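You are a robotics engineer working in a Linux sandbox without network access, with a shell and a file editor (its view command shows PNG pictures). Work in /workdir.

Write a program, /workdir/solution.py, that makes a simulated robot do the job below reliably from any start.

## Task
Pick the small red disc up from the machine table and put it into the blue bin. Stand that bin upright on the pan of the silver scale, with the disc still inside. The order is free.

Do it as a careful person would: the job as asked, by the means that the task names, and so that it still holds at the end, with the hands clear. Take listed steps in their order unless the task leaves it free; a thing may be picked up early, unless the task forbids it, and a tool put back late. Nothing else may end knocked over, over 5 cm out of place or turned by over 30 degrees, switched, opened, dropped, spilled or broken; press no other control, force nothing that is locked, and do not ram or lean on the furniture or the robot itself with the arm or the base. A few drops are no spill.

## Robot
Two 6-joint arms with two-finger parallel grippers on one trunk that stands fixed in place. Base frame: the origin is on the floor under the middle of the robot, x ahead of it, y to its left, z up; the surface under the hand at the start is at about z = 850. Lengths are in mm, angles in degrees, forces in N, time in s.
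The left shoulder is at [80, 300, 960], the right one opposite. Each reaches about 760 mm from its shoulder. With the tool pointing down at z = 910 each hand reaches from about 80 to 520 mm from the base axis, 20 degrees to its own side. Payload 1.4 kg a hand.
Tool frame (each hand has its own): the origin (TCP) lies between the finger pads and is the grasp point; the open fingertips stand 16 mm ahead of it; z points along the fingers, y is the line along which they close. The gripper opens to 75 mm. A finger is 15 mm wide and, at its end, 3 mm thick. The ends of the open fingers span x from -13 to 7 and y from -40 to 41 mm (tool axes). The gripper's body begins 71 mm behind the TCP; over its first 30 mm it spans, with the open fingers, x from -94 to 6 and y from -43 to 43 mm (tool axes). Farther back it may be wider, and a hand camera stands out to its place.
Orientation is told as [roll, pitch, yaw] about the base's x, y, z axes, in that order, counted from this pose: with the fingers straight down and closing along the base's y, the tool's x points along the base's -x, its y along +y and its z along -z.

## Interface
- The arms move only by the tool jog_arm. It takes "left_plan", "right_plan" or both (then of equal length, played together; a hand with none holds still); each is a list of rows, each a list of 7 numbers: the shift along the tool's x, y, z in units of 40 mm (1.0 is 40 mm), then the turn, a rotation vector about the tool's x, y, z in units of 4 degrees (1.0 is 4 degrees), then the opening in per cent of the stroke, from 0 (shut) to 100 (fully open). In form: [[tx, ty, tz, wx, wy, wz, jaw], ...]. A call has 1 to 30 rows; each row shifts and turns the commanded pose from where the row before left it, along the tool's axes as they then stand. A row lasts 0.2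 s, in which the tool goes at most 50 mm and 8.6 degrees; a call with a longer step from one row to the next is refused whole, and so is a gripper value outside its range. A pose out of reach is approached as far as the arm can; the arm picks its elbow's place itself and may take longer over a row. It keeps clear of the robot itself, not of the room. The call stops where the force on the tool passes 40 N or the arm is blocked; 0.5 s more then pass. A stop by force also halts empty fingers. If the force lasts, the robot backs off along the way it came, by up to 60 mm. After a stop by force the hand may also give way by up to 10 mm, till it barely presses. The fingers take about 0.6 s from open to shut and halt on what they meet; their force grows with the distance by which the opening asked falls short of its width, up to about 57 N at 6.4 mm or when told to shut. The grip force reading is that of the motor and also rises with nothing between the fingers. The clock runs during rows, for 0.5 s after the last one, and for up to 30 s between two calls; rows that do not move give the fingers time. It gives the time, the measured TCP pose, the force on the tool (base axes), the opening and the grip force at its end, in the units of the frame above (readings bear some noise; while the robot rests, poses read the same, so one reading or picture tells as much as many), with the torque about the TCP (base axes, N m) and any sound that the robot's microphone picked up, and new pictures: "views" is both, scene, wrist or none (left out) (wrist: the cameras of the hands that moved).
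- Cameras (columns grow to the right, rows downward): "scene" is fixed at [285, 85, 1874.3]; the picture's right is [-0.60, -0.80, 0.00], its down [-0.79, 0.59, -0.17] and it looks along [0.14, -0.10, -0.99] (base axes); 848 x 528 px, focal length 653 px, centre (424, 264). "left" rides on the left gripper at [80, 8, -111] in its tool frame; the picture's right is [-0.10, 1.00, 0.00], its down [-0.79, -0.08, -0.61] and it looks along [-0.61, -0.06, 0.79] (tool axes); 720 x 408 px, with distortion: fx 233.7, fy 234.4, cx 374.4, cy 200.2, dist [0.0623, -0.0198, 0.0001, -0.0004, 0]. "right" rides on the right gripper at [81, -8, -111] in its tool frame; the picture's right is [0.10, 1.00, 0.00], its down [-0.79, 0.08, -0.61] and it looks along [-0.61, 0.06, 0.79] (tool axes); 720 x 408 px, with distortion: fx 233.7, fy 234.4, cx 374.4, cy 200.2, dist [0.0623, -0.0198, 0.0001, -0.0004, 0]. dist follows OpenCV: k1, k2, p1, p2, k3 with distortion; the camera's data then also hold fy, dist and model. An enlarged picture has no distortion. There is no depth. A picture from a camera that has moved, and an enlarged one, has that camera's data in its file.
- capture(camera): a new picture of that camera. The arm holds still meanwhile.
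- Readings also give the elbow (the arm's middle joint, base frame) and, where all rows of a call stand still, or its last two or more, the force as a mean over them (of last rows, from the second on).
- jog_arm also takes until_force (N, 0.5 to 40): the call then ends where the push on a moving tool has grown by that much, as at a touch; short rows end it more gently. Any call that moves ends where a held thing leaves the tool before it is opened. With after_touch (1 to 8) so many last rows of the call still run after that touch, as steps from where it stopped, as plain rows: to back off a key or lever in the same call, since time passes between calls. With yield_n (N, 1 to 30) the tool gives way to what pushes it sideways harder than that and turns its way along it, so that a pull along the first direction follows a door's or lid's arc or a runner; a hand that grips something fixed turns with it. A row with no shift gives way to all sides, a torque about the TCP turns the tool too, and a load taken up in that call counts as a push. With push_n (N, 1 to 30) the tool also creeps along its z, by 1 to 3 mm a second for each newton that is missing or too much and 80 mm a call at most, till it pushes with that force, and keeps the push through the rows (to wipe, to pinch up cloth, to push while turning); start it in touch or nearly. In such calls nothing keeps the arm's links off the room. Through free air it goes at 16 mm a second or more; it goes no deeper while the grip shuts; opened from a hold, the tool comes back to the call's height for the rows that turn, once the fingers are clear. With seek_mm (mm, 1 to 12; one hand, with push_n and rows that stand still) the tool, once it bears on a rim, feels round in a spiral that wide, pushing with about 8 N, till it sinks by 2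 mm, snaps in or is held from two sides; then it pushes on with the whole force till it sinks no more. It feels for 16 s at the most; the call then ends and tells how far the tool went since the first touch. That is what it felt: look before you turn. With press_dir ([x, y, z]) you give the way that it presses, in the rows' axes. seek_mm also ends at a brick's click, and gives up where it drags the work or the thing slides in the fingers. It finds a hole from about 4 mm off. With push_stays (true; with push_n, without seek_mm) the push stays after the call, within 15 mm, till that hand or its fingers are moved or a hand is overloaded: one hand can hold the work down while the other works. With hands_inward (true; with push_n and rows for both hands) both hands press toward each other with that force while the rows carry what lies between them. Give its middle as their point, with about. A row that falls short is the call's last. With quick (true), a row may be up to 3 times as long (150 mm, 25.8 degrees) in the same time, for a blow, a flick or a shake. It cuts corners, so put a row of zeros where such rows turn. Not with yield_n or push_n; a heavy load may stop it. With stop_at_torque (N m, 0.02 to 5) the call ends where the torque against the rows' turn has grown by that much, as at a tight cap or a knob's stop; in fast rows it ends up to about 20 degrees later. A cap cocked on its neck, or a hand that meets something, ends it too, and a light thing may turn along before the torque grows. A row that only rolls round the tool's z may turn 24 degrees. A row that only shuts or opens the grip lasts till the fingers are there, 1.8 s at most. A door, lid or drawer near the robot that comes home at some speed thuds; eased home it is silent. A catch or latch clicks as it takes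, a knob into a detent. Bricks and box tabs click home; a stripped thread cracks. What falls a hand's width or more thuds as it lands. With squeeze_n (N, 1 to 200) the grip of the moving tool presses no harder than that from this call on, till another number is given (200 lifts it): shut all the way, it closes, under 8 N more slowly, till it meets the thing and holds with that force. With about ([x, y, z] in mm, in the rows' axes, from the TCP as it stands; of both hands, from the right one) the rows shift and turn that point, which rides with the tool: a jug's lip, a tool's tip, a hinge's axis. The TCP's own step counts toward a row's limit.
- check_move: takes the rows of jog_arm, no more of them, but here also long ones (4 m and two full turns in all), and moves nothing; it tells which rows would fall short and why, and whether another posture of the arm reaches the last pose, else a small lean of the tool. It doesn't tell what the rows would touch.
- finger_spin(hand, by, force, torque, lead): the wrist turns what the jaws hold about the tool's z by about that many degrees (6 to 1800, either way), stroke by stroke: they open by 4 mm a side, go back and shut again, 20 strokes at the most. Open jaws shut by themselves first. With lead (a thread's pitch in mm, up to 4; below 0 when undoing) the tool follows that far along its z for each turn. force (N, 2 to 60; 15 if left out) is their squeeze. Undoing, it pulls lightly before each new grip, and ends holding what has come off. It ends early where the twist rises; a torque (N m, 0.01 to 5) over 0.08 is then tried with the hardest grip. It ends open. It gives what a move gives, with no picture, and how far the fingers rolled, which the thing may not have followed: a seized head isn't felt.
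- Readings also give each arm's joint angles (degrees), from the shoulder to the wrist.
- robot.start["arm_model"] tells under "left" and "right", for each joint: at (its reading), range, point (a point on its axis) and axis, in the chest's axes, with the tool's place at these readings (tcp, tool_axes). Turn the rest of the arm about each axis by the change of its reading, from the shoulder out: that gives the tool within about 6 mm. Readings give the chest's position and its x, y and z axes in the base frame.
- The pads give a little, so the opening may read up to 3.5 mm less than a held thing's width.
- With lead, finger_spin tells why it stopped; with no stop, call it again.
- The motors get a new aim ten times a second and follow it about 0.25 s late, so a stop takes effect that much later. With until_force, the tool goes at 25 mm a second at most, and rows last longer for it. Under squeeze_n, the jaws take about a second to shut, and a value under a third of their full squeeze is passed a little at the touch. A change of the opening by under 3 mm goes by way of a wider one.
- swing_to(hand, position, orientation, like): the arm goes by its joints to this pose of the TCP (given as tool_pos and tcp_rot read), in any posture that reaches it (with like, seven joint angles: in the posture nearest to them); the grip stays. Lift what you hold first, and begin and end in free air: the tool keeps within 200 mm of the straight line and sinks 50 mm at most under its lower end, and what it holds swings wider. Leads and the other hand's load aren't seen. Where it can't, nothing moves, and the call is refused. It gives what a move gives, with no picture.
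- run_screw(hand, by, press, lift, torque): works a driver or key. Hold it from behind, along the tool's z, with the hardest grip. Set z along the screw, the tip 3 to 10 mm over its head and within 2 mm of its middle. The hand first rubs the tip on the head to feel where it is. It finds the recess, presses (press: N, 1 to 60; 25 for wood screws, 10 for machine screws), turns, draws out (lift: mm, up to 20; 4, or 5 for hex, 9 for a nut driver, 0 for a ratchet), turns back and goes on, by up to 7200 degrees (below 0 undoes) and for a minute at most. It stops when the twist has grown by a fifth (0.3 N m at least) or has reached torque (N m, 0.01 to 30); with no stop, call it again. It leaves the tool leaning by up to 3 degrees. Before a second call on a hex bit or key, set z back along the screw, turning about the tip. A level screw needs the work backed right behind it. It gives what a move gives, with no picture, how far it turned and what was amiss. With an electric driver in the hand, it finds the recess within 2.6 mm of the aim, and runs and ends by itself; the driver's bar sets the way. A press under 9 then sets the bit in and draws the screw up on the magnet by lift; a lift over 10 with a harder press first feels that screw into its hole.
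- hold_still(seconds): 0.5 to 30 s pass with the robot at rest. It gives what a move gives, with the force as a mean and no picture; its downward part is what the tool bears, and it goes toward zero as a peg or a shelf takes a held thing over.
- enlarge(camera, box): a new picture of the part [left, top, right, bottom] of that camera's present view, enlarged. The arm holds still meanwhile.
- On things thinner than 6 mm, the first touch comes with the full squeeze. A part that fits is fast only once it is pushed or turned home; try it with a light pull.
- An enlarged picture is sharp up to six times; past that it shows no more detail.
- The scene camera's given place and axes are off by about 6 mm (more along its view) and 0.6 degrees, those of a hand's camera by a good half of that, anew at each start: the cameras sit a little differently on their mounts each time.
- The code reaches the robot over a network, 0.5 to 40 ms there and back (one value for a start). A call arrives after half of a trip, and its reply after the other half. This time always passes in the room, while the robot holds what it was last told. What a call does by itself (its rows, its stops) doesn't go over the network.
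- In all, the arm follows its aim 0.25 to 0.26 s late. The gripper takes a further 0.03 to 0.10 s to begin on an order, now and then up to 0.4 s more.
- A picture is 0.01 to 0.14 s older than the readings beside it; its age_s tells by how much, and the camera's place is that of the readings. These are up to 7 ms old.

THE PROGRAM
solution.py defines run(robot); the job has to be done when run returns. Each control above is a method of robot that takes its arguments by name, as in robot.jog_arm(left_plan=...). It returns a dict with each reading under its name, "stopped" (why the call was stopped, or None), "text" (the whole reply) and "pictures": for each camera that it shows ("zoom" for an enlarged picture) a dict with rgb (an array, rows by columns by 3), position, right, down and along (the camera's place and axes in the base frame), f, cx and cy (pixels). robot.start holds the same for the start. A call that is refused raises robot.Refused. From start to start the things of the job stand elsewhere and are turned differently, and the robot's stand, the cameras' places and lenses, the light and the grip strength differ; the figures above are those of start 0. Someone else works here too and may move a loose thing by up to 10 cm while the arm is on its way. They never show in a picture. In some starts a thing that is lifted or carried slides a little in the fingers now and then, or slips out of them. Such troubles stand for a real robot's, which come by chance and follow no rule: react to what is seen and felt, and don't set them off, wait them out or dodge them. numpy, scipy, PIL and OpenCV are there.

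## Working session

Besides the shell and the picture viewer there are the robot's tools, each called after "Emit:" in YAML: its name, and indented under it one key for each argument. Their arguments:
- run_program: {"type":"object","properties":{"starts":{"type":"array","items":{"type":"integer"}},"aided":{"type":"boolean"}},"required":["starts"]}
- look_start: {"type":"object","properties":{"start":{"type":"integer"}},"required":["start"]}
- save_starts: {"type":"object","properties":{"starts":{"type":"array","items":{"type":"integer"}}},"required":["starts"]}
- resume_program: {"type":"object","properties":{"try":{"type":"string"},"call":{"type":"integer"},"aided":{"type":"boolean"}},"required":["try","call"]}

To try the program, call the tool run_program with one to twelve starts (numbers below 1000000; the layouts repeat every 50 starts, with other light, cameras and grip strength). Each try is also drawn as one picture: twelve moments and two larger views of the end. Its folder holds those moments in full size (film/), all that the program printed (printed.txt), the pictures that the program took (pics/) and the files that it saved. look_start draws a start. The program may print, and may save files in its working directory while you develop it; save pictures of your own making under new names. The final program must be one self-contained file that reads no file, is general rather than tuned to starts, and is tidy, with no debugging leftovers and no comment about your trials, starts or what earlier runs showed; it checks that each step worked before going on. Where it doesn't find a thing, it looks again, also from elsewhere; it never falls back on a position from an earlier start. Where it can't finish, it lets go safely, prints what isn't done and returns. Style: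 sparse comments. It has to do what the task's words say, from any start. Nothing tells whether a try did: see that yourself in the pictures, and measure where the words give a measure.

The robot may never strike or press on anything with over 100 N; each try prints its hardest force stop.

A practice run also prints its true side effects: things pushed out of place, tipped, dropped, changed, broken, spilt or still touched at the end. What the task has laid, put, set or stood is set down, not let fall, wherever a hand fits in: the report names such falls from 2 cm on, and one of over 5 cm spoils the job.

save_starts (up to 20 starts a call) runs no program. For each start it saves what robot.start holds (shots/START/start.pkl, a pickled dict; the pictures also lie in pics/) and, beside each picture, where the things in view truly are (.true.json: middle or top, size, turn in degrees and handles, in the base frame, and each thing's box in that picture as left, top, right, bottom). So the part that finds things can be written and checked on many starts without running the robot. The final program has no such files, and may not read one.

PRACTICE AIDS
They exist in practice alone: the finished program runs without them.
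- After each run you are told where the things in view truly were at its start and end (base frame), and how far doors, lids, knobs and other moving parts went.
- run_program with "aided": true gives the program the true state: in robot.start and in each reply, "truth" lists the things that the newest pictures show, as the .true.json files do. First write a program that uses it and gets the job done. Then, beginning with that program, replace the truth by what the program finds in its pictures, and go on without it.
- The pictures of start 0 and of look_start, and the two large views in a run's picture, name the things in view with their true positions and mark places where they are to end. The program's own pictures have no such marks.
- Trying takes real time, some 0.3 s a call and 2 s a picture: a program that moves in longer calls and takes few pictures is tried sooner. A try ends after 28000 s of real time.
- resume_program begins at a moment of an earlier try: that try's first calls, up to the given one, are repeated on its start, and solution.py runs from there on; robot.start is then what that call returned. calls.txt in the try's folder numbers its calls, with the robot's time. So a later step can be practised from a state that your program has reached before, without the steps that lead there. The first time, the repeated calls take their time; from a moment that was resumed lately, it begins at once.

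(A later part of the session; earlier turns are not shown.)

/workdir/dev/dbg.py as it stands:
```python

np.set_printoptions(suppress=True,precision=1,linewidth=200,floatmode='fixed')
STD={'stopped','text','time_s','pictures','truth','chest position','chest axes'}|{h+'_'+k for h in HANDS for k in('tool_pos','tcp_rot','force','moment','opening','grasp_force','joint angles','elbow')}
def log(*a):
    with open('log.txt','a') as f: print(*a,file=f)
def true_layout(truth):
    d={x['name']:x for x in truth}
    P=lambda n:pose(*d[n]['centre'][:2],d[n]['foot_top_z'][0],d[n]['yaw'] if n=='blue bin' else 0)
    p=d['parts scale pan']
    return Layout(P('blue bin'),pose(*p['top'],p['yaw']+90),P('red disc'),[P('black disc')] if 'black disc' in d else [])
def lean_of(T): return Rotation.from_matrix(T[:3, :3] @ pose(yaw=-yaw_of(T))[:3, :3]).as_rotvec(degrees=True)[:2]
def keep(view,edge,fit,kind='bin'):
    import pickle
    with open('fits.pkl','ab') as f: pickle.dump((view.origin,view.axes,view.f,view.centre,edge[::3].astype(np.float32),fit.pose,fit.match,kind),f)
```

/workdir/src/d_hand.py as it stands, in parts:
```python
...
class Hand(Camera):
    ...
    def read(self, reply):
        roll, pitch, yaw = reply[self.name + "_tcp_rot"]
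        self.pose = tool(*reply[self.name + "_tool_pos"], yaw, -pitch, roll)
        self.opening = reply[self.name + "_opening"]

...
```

View /tmp/a.png

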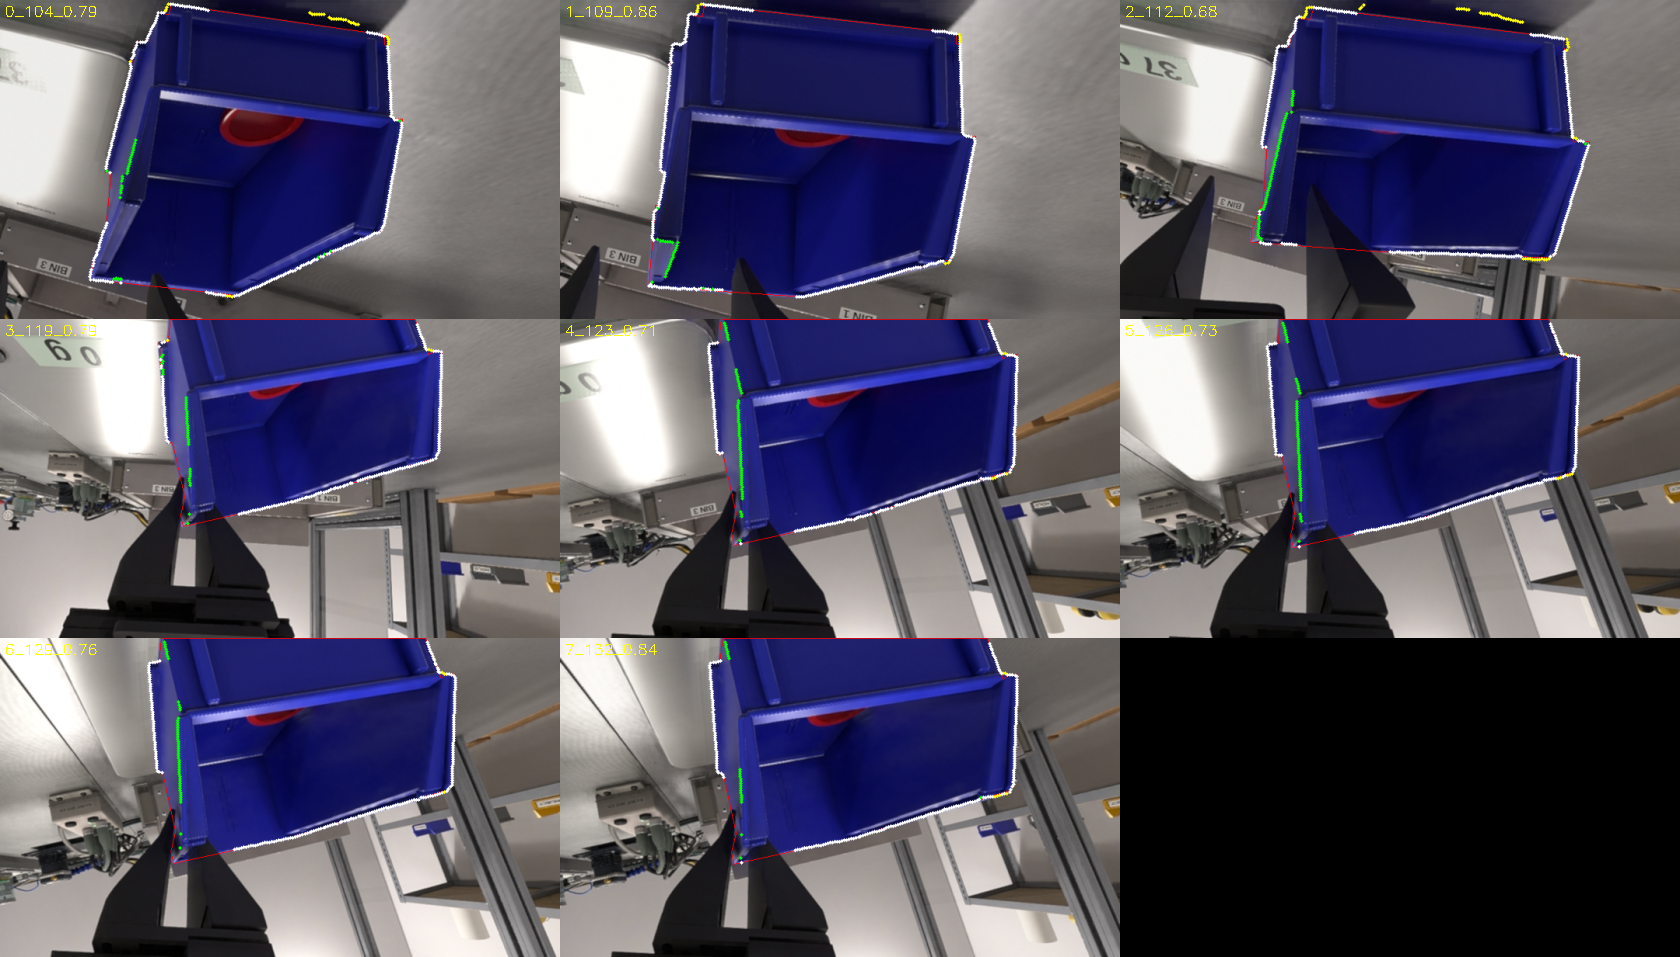

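Emit:
run_program:
  starts: [5,16,17,18,19,20,21,22,24,25,26,27]
  aided: true

```text
start 5: the program ran to its end; ended at 271 s after 159 calls; force stops 0; side effects: none; picture: runs/017_start5/film.png
truly, at the start (base frame, mm): red disc middle [497.0, 216.0, 852.0], turned 97.0 degrees; blue bin middle [516.0, -15.0, 889.0], turned -163.0 degrees; parts scale pan top [812.0, -93.0, 868.0], turned -45.0 degrees; black disc middle [431.0, 205.0, 852.0], turned -45.0 degrees; parts scale tare button middle [777.0, -206.0, 869.0], slid to -0.0 (shut 0.0, open 2.0); parts scale middle [799.0, -106.0, 859.0], turned -45.0 degrees
truly, at the end (base frame, mm): red disc middle [796.0, -102.0, 873.0], turned 51.0 degrees; blue bin middle [801.0, -89.0, 907.0], turned -56.0 degrees; parts scale pan top [812.0, -93.0, 868.0], turned -45.0 degrees; black disc middle [431.0, 205.0, 852.0], turned -45.0 degrees
truly, parts that move: parts scale tare button slides from 0 (shut) to 2 (open) mm: -0 at the start, -0 to -0 on the way, -0 at the end; first cupboard door turns from 0 (shut) to 110 (open) degrees: 0 at the start, 0 to 0 on the way, 0 at the end; bin drawer slides from 0 (shut) to 170 (open) mm: 0 at the start, 0 to 0 on the way, 0 at the end
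Looking again: the bin is no longer where it was.
Done: the bin stands on the pan of the scale with the disc inside.

start 16: the program ran to its end; ended at 128 s after 89 calls; force stops 0; side effects: none; picture: runs/017_start16/film.png
truly, at the start (base frame, mm): red disc middle [582.0, 124.0, 852.0], turned 71.0 degrees; blue bin middle [471.0, 7.0, 889.0], turned -179.0 degrees; parts scale pan top [608.0, -279.0, 868.0], turned -90.0 degrees; parts scale tare button middle [504.0, -334.0, 869.0], slid to -0.0 (shut 0.0, open 2.0); black disc middle [550.0, 201.0, 852.0], turned -90.0 degrees; parts scale middle [590.0, -279.0, 859.0], turned -90.0 degrees; first cupboard door middle [409.0, 231.0, 470.0], turned to 0.0 degrees (shut 0.0, open 110.0); second cupboard door middle [409.0, -141.0, 470.0], turned to 0.0 degrees (shut 0.0, open 110.0)
truly, at the end (base frame, mm): red disc middle [614.0, -298.0, 873.0], turned 20.0 degrees; blue bin middle [607.0, -290.0, 907.0], turned 90.0 degrees; parts scale pan top [608.0, -279.0, 868.0], turned -90.0 degrees; parts scale tare button middle [504.0, -334.0, 869.0], slid to -0.0 (shut 0.0, open 2.0); black disc middle [550.0, 201.0, 852.0], turned -90.0 degrees; parts scale middle [590.0, -279.0, 859.0], turned -90.0 degrees
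truly, parts that move: parts scale tare button slides from 0 (shut) to 2 (open) mm: -0 at the start, -0 to -0 on the way, -0 at the end; first cupboard door turns from 0 (shut) to 110 (open) degrees: 0 at the start, 0 to 0 on the way, 0 at the end; second cupboard door turns from 0 (shut) to 110 (open) degrees: 0 at the start, 0 to 0 on the way, 0 at the end; bin drawer slides from 0 (shut) to 170 (open) mm: 0 at the start, 0 to 0 on the way, 0 at the end
Done: the bin stands on the pan of the scale with the disc inside.

start 17: the program ran to its end; ended at 155 s after 101 calls; force stops 0; side effects: none; picture: runs/017_start17/film.png
truly, at the start (base frame, mm): red disc middle [461.0, 250.0, 852.0], turned 144.0 degrees; blue bin middle [539.0, 82.0, 889.0], turned -74.0 degrees; parts scale pan top [566.0, -160.0, 868.0], turned -90.0 degrees; parts scale tare button middle [462.0, -215.0, 869.0], slid to -0.0 (shut 0.0, open 2.0); black disc middle [508.0, 320.0, 852.0], turned -90.0 degrees; parts scale middle [548.0, -160.0, 859.0], turned -90.0 degrees; first cupboard door middle [459.0, 281.0, 470.0], turned to 0.0 degrees (shut 0.0, open 110.0)
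truly, at the end (base frame, mm): red disc middle [564.0, -154.0, 873.0], turned 121.0 degrees; blue bin middle [575.0, -144.0, 907.0], turned -90.0 degrees; parts scale pan top [566.0, -160.0, 868.0], turned -90.0 degrees; black disc middle [508.0, 320.0, 852.0], turned -90.0 degrees; parts scale tare button middle [462.0, -215.0, 869.0], slid to -0.0 (shut 0.0, open 2.0); parts scale middle [548.0, -160.0, 859.0], turned -90.0 degrees
truly, parts that move: parts scale tare button slides from 0 (shut) to 2 (open) mm: -0 at the start, -0 to -0 on the way, -0 at the end; first cupboard door turns from 0 (shut) to 110 (open) degrees: 0 at the start, 0 to 0 on the way, 0 at the end; second cupboard door turns from 0 (shut) to 110 (open) degrees: 0 at the start, 0 to 0 on the way, 0 at the end
Looking again: the disc is no longer where it was.
Looking again: the bin is no longer where it was.
Done: the bin stands on the pan of the scale with the disc inside.

start 18: the program ran to its end; ended at 110 s after 77 calls; force stops 0; side effects: none; picture: runs/017_start18/film.png
truly, at the start (base frame, mm): red disc middle [519.0, 112.0, 852.0], turned -3.0 degrees; blue bin middle [530.0, -195.0, 889.0], turned 175.0 degrees; parts scale pan top [508.0, -380.0, 868.0], turned -90.0 degrees; parts scale tare button middle [404.0, -435.0, 869.0], slid to -0.0 (shut 0.0, open 2.0); parts scale middle [490.0, -380.0, 859.0], turned -90.0 degrees; black disc middle [450.0, 100.0, 852.0], turned -90.0 degrees; first cupboard door middle [309.0, 231.0, 470.0], turned to 0.0 degrees (shut 0.0, open 110.0); second cupboard door middle [309.0, -141.0, 470.0], turned to 0.0 degrees (shut 0.0, open 110.0)
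truly, at the end (base frame, mm): red disc middle [520.0, -364.0, 873.0], turned -58.0 degrees; blue bin middle [509.0, -372.0, 907.0], turned 165.0 degrees; parts scale pan top [508.0, -380.0, 868.0], turned -90.0 degrees; parts scale tare button middle [404.0, -435.0, 869.0], slid to -0.0 (shut 0.0, open 2.0); parts scale middle [490.0, -380.0, 859.0], turned -90.0 degrees; black disc middle [450.0, 100.0, 852.0], turned -90.0 degrees
truly, parts that move: parts scale tare button slides from 0 (shut) to 2 (open) mm: -0 at the start, -0 to -0 on the way, -0 at the end; first cupboard door turns from 0 (shut) to 110 (open) degrees: 0 at the start, 0 to 0 on the way, 0 at the end; second cupboard door turns from 0 (shut) to 110 (open) degrees: 0 at the start, 0 to 0 on the way, 0 at the end; bin drawer slides from 0 (shut) to 170 (open) mm: 0 at the start, 0 to 0 on the way, 0 at the end; top machine drawer slides from 0 (shut) to 360 (open) mm: 0 at the start, 0 to 0 on the way, 0 at the end
Done: the bin stands on the pan of the scale with the disc inside.

start 19: the program ran to its end; ended at 123 s after 89 calls; force stops 0; side effects: none; picture: runs/017_start19/film.png
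truly, at the start (base frame, mm): red disc middle [642.0, 200.0, 852.0], turned -90.0 degrees; blue bin middle [523.0, 81.0, 889.0], turned 34.0 degrees; parts scale pan top [660.0, -160.0, 868.0], turned -90.0 degrees; parts scale tare button middle [556.0, -215.0, 869.0], slid to -0.0 (shut 0.0, open 2.0); black disc middle [602.0, 320.0, 852.0], turned -90.0 degrees; parts scale middle [642.0, -160.0, 859.0], turned -90.0 degrees; first cupboard door middle [309.0, 281.0, 470.0], turned to 0.0 degrees (shut 0.0, open 110.0); top machine drawer middle [429.0, -695.0, 692.0], slid to 0.0 (shut 0.0, open 360.0)
truly, at the end (base frame, mm): red disc middle [656.0, -188.0, 873.0], turned -63.0 degrees; blue bin middle [659.0, -169.0, 907.0], turned 17.0 degrees; parts scale pan top [660.0, -160.0, 868.0], turned -90.0 degrees; black disc middle [602.0, 320.0, 852.0], turned -90.0 degrees; parts scale tare button middle [556.0, -215.0, 869.0], slid to -0.0 (shut 0.0, open 2.0); top machine drawer middle [429.0, -695.0, 692.0], slid to 0.0 (shut 0.0, open 360.0)
truly, parts that move: parts scale tare button slides from 0 (shut) to 2 (open) mm: -0 at the start, -0 to -0 on the way, -0 at the end; first cupboard door turns from 0 (shut) to 110 (open) degrees: 0 at the start, 0 to 0 on the way, 0 at the end; top machine drawer slides from 0 (shut) to 360 (open) mm: 0 at the start, 0 to 0 on the way, 0 at the end; bin drawer slides from 0 (shut) to 170 (open) mm: 0 at the start, 0 to 0 on the way, 0 at the end
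Looking again: the bin is no longer where it was.
Done: the bin stands on the pan of the scale with the disc inside.

start 20: the program ran to its end; ended at 105 s after 77 calls; force stops 0; side effects: none; picture: runs/017_start20/film.png
truly, at the start (base frame, mm): red disc middle [518.0, 97.0, 852.0], turned -68.0 degrees; blue bin middle [414.0, -110.0, 889.0], turned -148.0 degrees; parts scale pan top [508.0, -313.0, 868.0], turned -90.0 degrees; parts scale tare button middle [404.0, -368.0, 869.0], slid to -0.0 (shut 0.0, open 2.0); black disc middle [450.0, 167.0, 852.0], turned -90.0 degrees; parts scale middle [490.0, -313.0, 859.0], turned -90.0 degrees; first cupboard door middle [309.0, 231.0, 470.0], turned to 0.0 degrees (shut 0.0, open 110.0); second cupboard door middle [309.0, -141.0, 470.0], turned to 0.0 degrees (shut 0.0, open 110.0)
truly, at the end (base frame, mm): red disc middle [536.0, -316.0, 873.0], turned -52.0 degrees; blue bin middle [513.0, -314.0, 907.0], turned -179.0 degrees; parts scale pan top [508.0, -313.0, 868.0], turned -90.0 degrees; parts scale tare button middle [404.0, -368.0, 869.0], slid to -0.0 (shut 0.0, open 2.0); parts scale middle [490.0, -313.0, 859.0], turned -90.0 degrees; black disc middle [450.0, 167.0, 852.0], turned -90.0 degrees
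truly, parts that move: parts scale tare button slides from 0 (shut) to 2 (open) mm: -0 at the start, -0 to -0 on the way, -0 at the end; first cupboard door turns from 0 (shut) to 110 (open) degrees: 0 at the start, 0 to 0 on the way, 0 at the end; second cupboard door turns from 0 (shut) to 110 (open) degrees: 0 at the start, 0 to 0 on the way, 0 at the end; bin drawer slides from 0 (shut) to 170 (open) mm: 0 at the start, 0 to 0 on the way, 0 at the end
Done: the bin stands on the pan of the scale with the disc inside.

start 21: the program ran to its end; ended at 131 s after 88 calls; force stops 0; side effects: none; picture: runs/017_start21/film.png
truly, at the start (base frame, mm): red disc middle [445.0, 204.0, 852.0], turned 28.0 degrees; blue bin middle [517.0, 19.0, 889.0], turned -144.0 degrees; parts scale pan top [488.0, -210.0, 868.0], turned -90.0 degrees; black disc middle [430.0, 270.0, 852.0], turned -90.0 degrees; parts scale tare button middle [384.0, -265.0, 869.0], slid to -0.0 (shut 0.0, open 2.0); parts scale middle [470.0, -210.0, 859.0], turned -90.0 degrees; first cupboard door middle [409.0, 231.0, 470.0], turned to 0.0 degrees (shut 0.0, open 110.0)
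truly, at the end (base frame, mm): red disc middle [495.0, -190.0, 873.0], turned 68.0 degrees; blue bin middle [491.0, -210.0, 907.0], turned -180.0 degrees; parts scale pan top [488.0, -210.0, 868.0], turned -90.0 degrees; parts scale tare button middle [384.0, -265.0, 869.0], slid to -0.0 (shut 0.0, open 2.0); black disc middle [430.0, 270.0, 852.0], turned -90.0 degrees; parts scale middle [470.0, -210.0, 859.0], turned -90.0 degrees
truly, parts that move: parts scale tare button slides from 0 (shut) to 2 (open) mm: -0 at the start, -0 to -0 on the way, -0 at the end; first cupboard door turns from 0 (shut) to 110 (open) degrees: 0 at the start, 0 to 0 on the way, 0 at the end; second cupboard door turns from 0 (shut) to 110 (open) degrees: 0 at the start, 0 to 0 on the way, 0 at the end; bin drawer slides from 0 (shut) to 170 (open) mm: 0 at the start, 0 to 0 on the way, 0 at the end
Done: the bin stands on the pan of the scale with the disc inside.

start 22: the program ran to its end; ended at 115 s after 79 calls; force stops 0; side effects: none; picture: runs/017_start22/film.png
truly, at the start (base frame, mm): red disc middle [563.0, 288.0, 852.0], turned 130.0 degrees; blue bin middle [588.0, 40.0, 889.0], turned -74.0 degrees; parts scale pan top [558.0, -166.0, 868.0], turned -90.0 degrees; parts scale tare button middle [454.0, -221.0, 869.0], slid to -0.0 (shut 0.0, open 2.0); parts scale middle [540.0, -166.0, 859.0], turned -90.0 degrees; black disc middle [500.0, 314.0, 852.0], turned -90.0 degrees; second cupboard door middle [359.0, -191.0, 470.0], turned to 0.0 degrees (shut 0.0, open 110.0)
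truly, at the end (base frame, mm): red disc middle [562.0, -161.0, 873.0], turned 50.0 degrees; blue bin middle [558.0, -156.0, 907.0], turned -87.0 degrees; parts scale pan top [558.0, -166.0, 868.0], turned -90.0 degrees; black disc middle [500.0, 314.0, 852.0], turned -90.0 degrees; parts scale tare button middle [454.0, -221.0, 869.0], slid to -0.0 (shut 0.0, open 2.0); parts scale middle [540.0, -166.0, 859.0], turned -90.0 degrees
truly, parts that move: parts scale tare button slides from 0 (shut) to 2 (open) mm: -0 at the start, -0 to -0 on the way, -0 at the end; second cupboard door turns from 0 (shut) to 110 (open) degrees: 0 at the start, 0 to 0 on the way, 0 at the end; bin drawer slides from 0 (shut) to 170 (open) mm: 0 at the start, 0 to 0 on the way, 0 at the end
Done: the bin stands on the pan of the scale with the disc inside.

start 24: the program ran to its end; ended at 173 s after 110 calls; force stops 0; side effects: none; picture: runs/017_start24/film.png
truly, at the start (base frame, mm): red disc middle [453.0, 177.0, 852.0], turned -100.0 degrees; blue bin middle [587.0, 51.0, 889.0], turned 126.0 degrees; parts scale pan top [558.0, -154.0, 868.0], turned -90.0 degrees; black disc middle [500.0, 326.0, 852.0], turned -90.0 degrees; parts scale tare button middle [454.0, -209.0, 869.0], slid to -0.0 (shut 0.0, open 2.0); parts scale middle [540.0, -154.0, 859.0], turned -90.0 degrees; top machine drawer middle [479.0, -495.0, 692.0], slid to 0.0 (shut 0.0, open 360.0); lower machine drawer middle [479.0, -495.0, 526.0], slid to 0.0 (shut 0.0, open 360.0)
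truly, at the end (base frame, mm): red disc middle [560.0, -166.0, 873.0], turned 151.0 degrees; blue bin middle [554.0, -155.0, 907.0], turned 91.0 degrees; parts scale pan top [558.0, -154.0, 868.0], turned -90.0 degrees; black disc middle [500.0, 326.0, 852.0], turned -90.0 degrees; parts scale tare button middle [454.0, -209.0, 869.0], slid to -0.0 (shut 0.0, open 2.0); top machine drawer middle [479.0, -495.0, 692.0], slid to 0.0 (shut 0.0, open 360.0); parts scale middle [540.0, -154.0, 859.0], turned -90.0 degrees
truly, parts that move: parts scale tare button slides from 0 (shut) to 2 (open) mm: -0 at the start, -0 to -0 on the way, -0 at the end; top machine drawer slides from 0 (shut) to 360 (open) mm: 0 at the start, 0 to 0 on the way, 0 at the end; lower machine drawer slides from 0 (shut) to 360 (open) mm: 0 at the start, 0 to 0 on the way, 0 at the end; bin drawer slides from 0 (shut) to 170 (open) mm: 0 at the start, 0 to 0 on the way, 0 at the end; second cupboard door turns from 0 (shut) to 110 (open) degrees: 0 at the start, 0 to 0 on the way, 0 at the end; suction pen button slides from 0 (shut) to 3 (open) mm: -0 at the start, -0 to -0 on the way, -0 at the end
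Done: the bin stands on the pan of the scale with the disc inside.

start 25: the program ran to its end; ended at 119 s after 86 calls; force stops 0; side effects: none; picture: runs/017_start25/film.png
truly, at the start (base frame, mm): red disc middle [538.0, 125.0, 852.0], turned 159.0 degrees; blue bin middle [533.0, -70.0, 889.0], turned -68.0 degrees; parts scale pan top [661.0, -260.0, 868.0], turned -90.0 degrees; black disc middle [603.0, 220.0, 852.0], turned -90.0 degrees; parts scale middle [643.0, -260.0, 859.0], turned -90.0 degrees; second cupboard door middle [309.0, -191.0, 470.0], turned to 0.0 degrees (shut 0.0, open 110.0); first cupboard door middle [309.0, 181.0, 470.0], turned to 0.0 degrees (shut 0.0, open 110.0)
truly, at the end (base frame, mm): red disc middle [670.0, -264.0, 873.0], turned -151.0 degrees; blue bin middle [665.0, -254.0, 907.0], turned -89.0 degrees; parts scale pan top [661.0, -260.0, 868.0], turned -90.0 degrees; parts scale tare button middle [557.0, -315.0, 869.0], slid to -0.0 (shut 0.0, open 2.0); black disc middle [603.0, 220.0, 852.0], turned -90.0 degrees; parts scale middle [643.0, -260.0, 859.0], turned -90.0 degrees
truly, parts that move: second cupboard door turns from 0 (shut) to 110 (open) degrees: 0 at the start, 0 to 0 on the way, 0 at the end; first cupboard door turns from 0 (shut) to 110 (open) degrees: 0 at the start, 0 to 0 on the way, 0 at the end; parts scale tare button slides from 0 (shut) to 2 (open) mm: -0 at the start, -0 to -0 on the way, -0 at the end; bin drawer slides from 0 (shut) to 170 (open) mm: 0 at the start, 0 to 0 on the way, 0 at the end
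Done: the bin stands on the pan of the scale with the disc inside.

start 26: the program ran to its end; ended at 193 s after 124 calls; force stops 0; side effects: none; picture: runs/017_start26/film.png
truly, at the start (base frame, mm): red disc middle [591.0, 117.0, 852.0], turned 13.0 degrees; blue bin middle [545.0, 20.0, 889.0], turned 90.0 degrees; parts scale pan top [658.0, -194.0, 868.0], turned -90.0 degrees; parts scale tare button middle [554.0, -249.0, 869.0], slid to -0.0 (shut 0.0, open 2.0); black disc middle [600.0, 286.0, 852.0], turned -90.0 degrees; parts scale middle [640.0, -194.0, 859.0], turned -90.0 degrees; second cupboard door middle [459.0, -191.0, 470.0], turned to 0.0 degrees (shut 0.0, open 110.0); first cupboard door middle [459.0, 181.0, 470.0], turned to 0.0 degrees (shut 0.0, open 110.0)
truly, at the end (base frame, mm): red disc middle [654.0, -201.0, 873.0], turned -10.0 degrees; blue bin middle [660.0, -195.0, 907.0], turned 106.0 degrees; parts scale pan top [658.0, -194.0, 868.0], turned -90.0 degrees; parts scale tare button middle [554.0, -249.0, 869.0], slid to -0.0 (shut 0.0, open 2.0); black disc middle [600.0, 286.0, 852.0], turned -90.0 degrees
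truly, parts that move: parts scale tare button slides from 0 (shut) to 2 (open) mm: -0 at the start, -0 to -0 on the way, -0 at the end; second cupboard door turns from 0 (shut) to 110 (open) degrees: 0 at the start, 0 to 0 on the way, 0 at the end; first cupboard door turns from 0 (shut) to 110 (open) degrees: 0 at the start, 0 to 0 on the way, 0 at the end; bin drawer slides from 0 (shut) to 170 (open) mm: 0 at the start, 0 to 0 on the way, 0 at the end
Done: the bin stands on the pan of the scale with the disc inside.

start 27: the program ran to its end; ended at 124 s after 80 calls; force stops 0; side effects: none; picture: runs/017_start27/film.png
truly, at the start (base frame, mm): red disc middle [437.0, 163.0, 852.0], turned -165.0 degrees; blue bin middle [437.0, 51.0, 889.0], turned 92.0 degrees; parts scale pan top [466.0, -210.0, 868.0], turned -90.0 degrees; black disc middle [408.0, 270.0, 852.0], turned -90.0 degrees; parts scale tare button middle [362.0, -265.0, 869.0], slid to -0.0 (shut 0.0, open 2.0); parts scale middle [448.0, -210.0, 859.0], turned -90.0 degrees; first cupboard door middle [309.0, 231.0, 470.0], turned to 0.0 degrees (shut 0.0, open 110.0); second cupboard door middle [309.0, -141.0, 470.0], turned to 0.0 degrees (shut 0.0, open 110.0)
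truly, at the end (base frame, mm): red disc middle [474.0, -228.0, 873.0], turned 121.0 degrees; blue bin middle [465.0, -215.0, 907.0], turned 91.0 degrees; parts scale pan top [466.0, -210.0, 868.0], turned -90.0 degrees; parts scale tare button middle [362.0, -265.0, 869.0], slid to -0.0 (shut 0.0, open 2.0); black disc middle [408.0, 270.0, 852.0], turned -90.0 degrees; parts scale middle [448.0, -210.0, 859.0], turned -90.0 degrees
truly, parts that move: parts scale tare button slides from 0 (shut) to 2 (open) mm: -0 at the start, -0 to -0 on the way, -0 at the end; first cupboard door turns from 0 (shut) to 110 (open) degrees: 0 at the start, 0 to 0 on the way, 0 at the end; second cupboard door turns from 0 (shut) to 110 (open) degrees: 0 at the start, 0 to 0 on the way, 0 at the end; bin drawer slides from 0 (shut) to 170 (open) mm: 0 at the start, 0 to 0 on the way, 0 at the end
Looking again: the disc is no longer where it was.
Done: the bin stands on the pan of the scale with the disc inside.
```

```bash
cd /workdir; cat > dev/brief.py <<'E'
import sys,re,glob,numpy as np
num=lambda s:[float(x) for x in re.findall(r'-?\d+\.?\d*',s)]
for r in sorted(sum((glob.glob('runs/'+a+'*') for a in sys.argv[1:]),[])):
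    try: L=open(r+'/log.txt').read().split('\n')
    except FileNotFoundError: continue
    out=[]; bm=[]; dm=[]; last=None; F=0; sm=[]; lens=0; sc=[]
    for l in L:
        if l.startswith('bin '): bm.append(num(l)[6])
        elif l.startswith('disc ') and 'scene' not in l: dm.append(num(l)[6])
        elif l.startswith('lens'): lens+=1
        elif l.startswith('search'): sm.append(max(num(x)[1] for x in re.findall(r"'([^']*)'",l)))
        elif l.startswith('SURVEY'):
            n=num(l); cur=np.array([n[0:2],n[5:7]])
            if last is not None and out and out[-1].startswith('R:'): out[-1]+='(bin %.0f disc %.0f)'%tuple(np.linalg.norm(cur-last,axis=1))
            last=cur; off=n[-1]
        elif l.startswith('STEP'): out.append(' '.join(l.split()[1:4]))
        elif l.startswith('RETRY'): out.append('R:'+l[6:50].replace(' is no longer where it was',' moved'))
        elif 'offset' in l: n=num(l); out.append('o%.0f/%.0f'%(np.linalg.norm(n[:3]),np.linalg.norm(n[3:])))
        elif 'HELD' in l:
            n=num(l)
            if np.linalg.norm(n[:3])>6 or np.linalg.norm(n[3:])>5: out.append('H%.0f/%.0f'%(np.linalg.norm(n[:3]),np.linalg.norm(n[3:])))
        elif 'MISS' in l: out.append('m(%.0f %.0f z%.0f)'%tuple(num(l)[:3]))
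        elif 'SWING' in l or 'out of reach' in l: out.append('SWING' if 'SWING' in l else 'OOR')
        if ' F [' in l: F=max(F,np.linalg.norm(num(l.split(' F [')[1])[:3]))
    print(r[5:],'|',' '.join(out),'| off %.0f bin>=%.2f disc>=%.2f search>=%.2f F%.0f lens%d'%(off,min(bm,default=0),min(dm,default=0),min(sm,default=0),F,lens))
E
python dev/brief.py 017
```

```text
017_start16 | disc left 2.1 o9/4 m(4 -0 z-0) m(-0 1 z-1) o20/4 bin right 0.9 o21/5 | off 12 bin>=0.63 disc>=0.98 search>=0.96 F13 lens2
017_start17 | disc left 0.4 o11/2 R:the disc moved(bin 0 disc 63) disc left 1.3 o7/2 m(1 2 z-0) o7/2 bin right 0.4 o38/9 R:the bin moved(bin 0 disc 0) bin right 1.1 o39/9 | off 19 bin>=0.56 disc>=0.95 search>=0.97 F14 lens2
017_start18 | disc right 2.6 o28/4 m(-0 2 z-0) o25/3 bin right 0.3 o24/3 | off 8 bin>=0.80 disc>=0.99 search>=0.93 F16 lens1
017_start19 | disc left 2.4 o18/5 m(0 1 z-0) o10/5 R:with disc the bin moved o11/6 bin right 2.5 o21/3 | off 11 bin>=0.85 disc>=0.98 search>=0.71 F15 lens2
017_start20 | disc left 1.8 o30/4 m(-2 0 z-1) o31/5 bin right 0.1 o19/4 H22/13 | off 7 bin>=0.83 disc>=0.98 search>=0.70 F11 lens1
017_start21 | disc left 1.4 o11/2 m(-1 0 z0) o8/3 bin right 1.2 o15/2 H13/8 | off 1 bin>=0.69 disc>=0.98 search>=0.93 F14 lens2
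017_start22 | disc left 3.4 o14/5 m(4 1 z1) o10/4 bin right 1.0 o7/4 | off 9 bin>=0.46 disc>=0.96 search>=0.92 F14 lens2
017_start24 | bin left 2.9 o20/4 H21/13 disc left 0.6 o16/4 m(2 0 z1) o21/3 bin right 0.5 o21/5 | off 5 bin>=0.64 disc>=0.90 search>=0.74 F17 lens2
017_start25 | disc right 3.9 o24/0 m(-5 -1 z-1) m(-2 -1 z-1) o23/3 bin right 0.7 o22/3 | off 7 bin>=0.72 disc>=0.98 search>=0.97 F15 lens1
017_start26 | bin right 9.6 o22/5 disc left 6.2 o10/4 m(4 3 z0) m(-2 -2 z0) o17/4 bin right 1.1 o18/4 | off 4 bin>=0.67 disc>=0.97 search>=0.98 F15 lens2
017_start27 | disc left 1.8 o7/3 R:the disc moved(bin 0 disc 100) disc left 1.1 o5/3 m(-0 -1 z-0) o11/4 bin right 0.0 o4/3 | off 5 bin>=0.79 disc>=0.98 search>=0.91 F12 lens2
017_start5 | bin left 19.8 R:the bin moved(bin 83 disc 0) bin left 19.9 o4/2 disc left 0.4 o3/3 m(5 -0 z-0) m(2 -1 z0) o3/2 bin right 18.6 o8/2 H4/8 bin right 8.5 o10/1 | off 10 bin>=0.67 disc>=0.98 search>=0.75 F17 lens2
```

View /workdir/runs/017_start5/film.png

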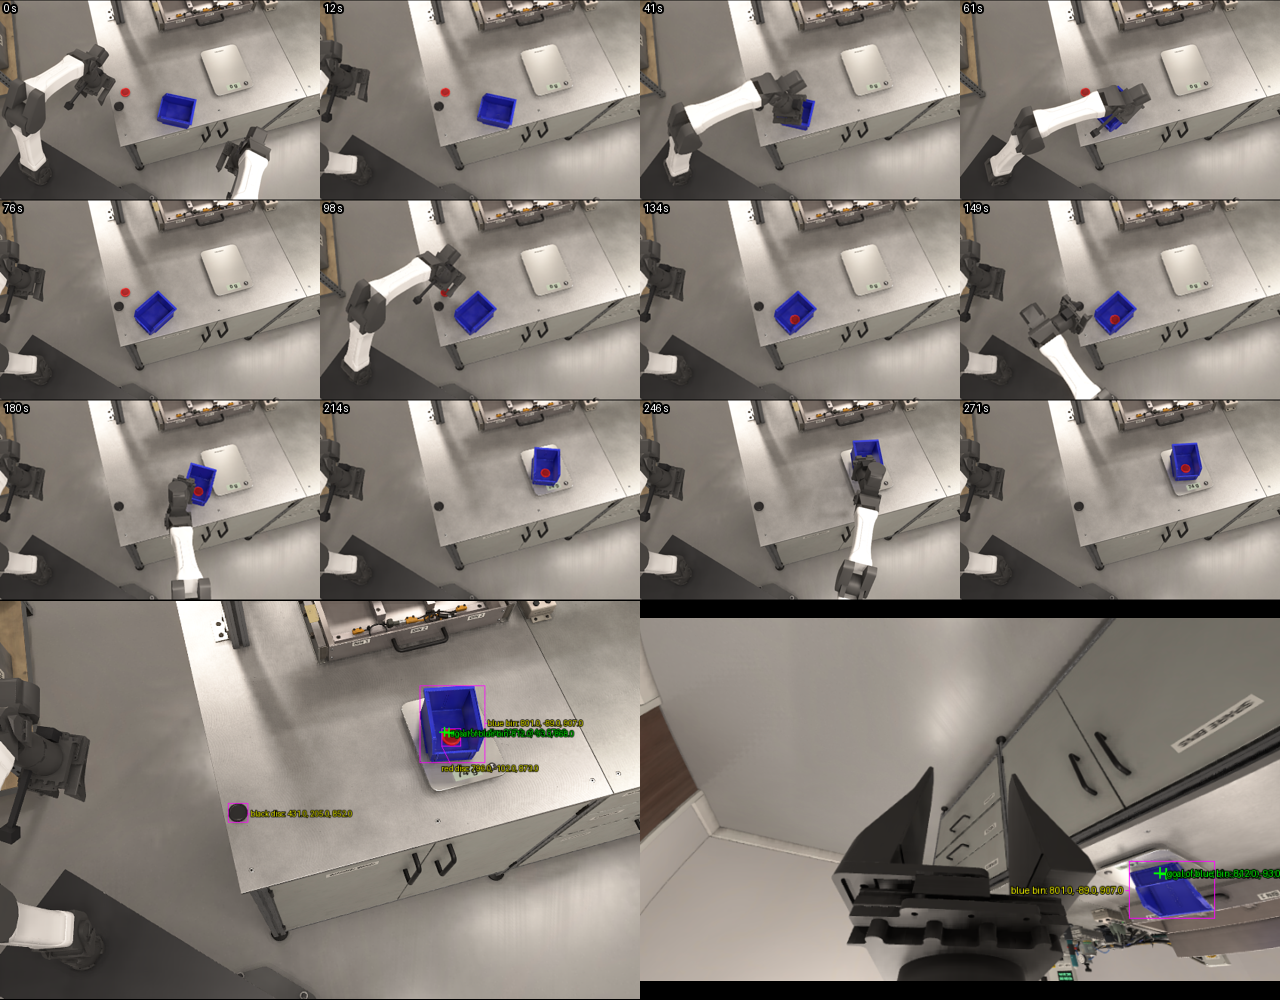

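```bash
cd /workdir; ls; ls src dev runs; wc -l src/*.py; cat dev/mk.sh
```

```text
dev
pics
runs
shots
solution.py
src
src_v0
src_v1
start0
dev:
bad.py
binv.py
brief.py
dbg.py
e1.py
e2.py
e3.py
e4.py
e5.py
e6.py
ed.py
fitshape.py
grip.py
inner.py
mk.sh
mont.py
mp.py
ov.py
ovfit.py
ratio.py
shape2.py
shim.py
show.py
summ.py
t_plan.py
t_reach.py
t_scale.py
t_scale2.py
t_vis.py
tips0.py
xlib.py

runs:
003_start0
004_start0
004_start15
005_start0
006_start11
007_start29
008_start11
008_start17
009_start0
009_start13
009_start18
009_start25
009_start26
009_start30
009_start39
009_start5
010_start11
010_start23
011_start0
011_start1
011_start2
011_start3
011_start4
011_start6
012_start10
012_start12
012_start13
012_start14
012_start15
012_start7
012_start8
012_start9
015_start7
016_start7
017_start16
017_start17
017_start18
017_start19
017_start20
017_start21
017_start22
017_start24
017_start25
017_start26
017_start27
017_start5

src:
a_geom.py
b_plan.py
c_vision.py
d_hand.py
e_job.py
  217 src/a_geom.py
  245 src/b_plan.py
  258 src/c_vision.py
  321 src/d_hand.py
  300 src/e_job.py
 1341 total
#!/bin/bash
cd /workdir; cat src/a_geom.py src/b_plan.py src/c_vision.py src/d_hand.py dev/dbg.py "$@" > solution.py
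```

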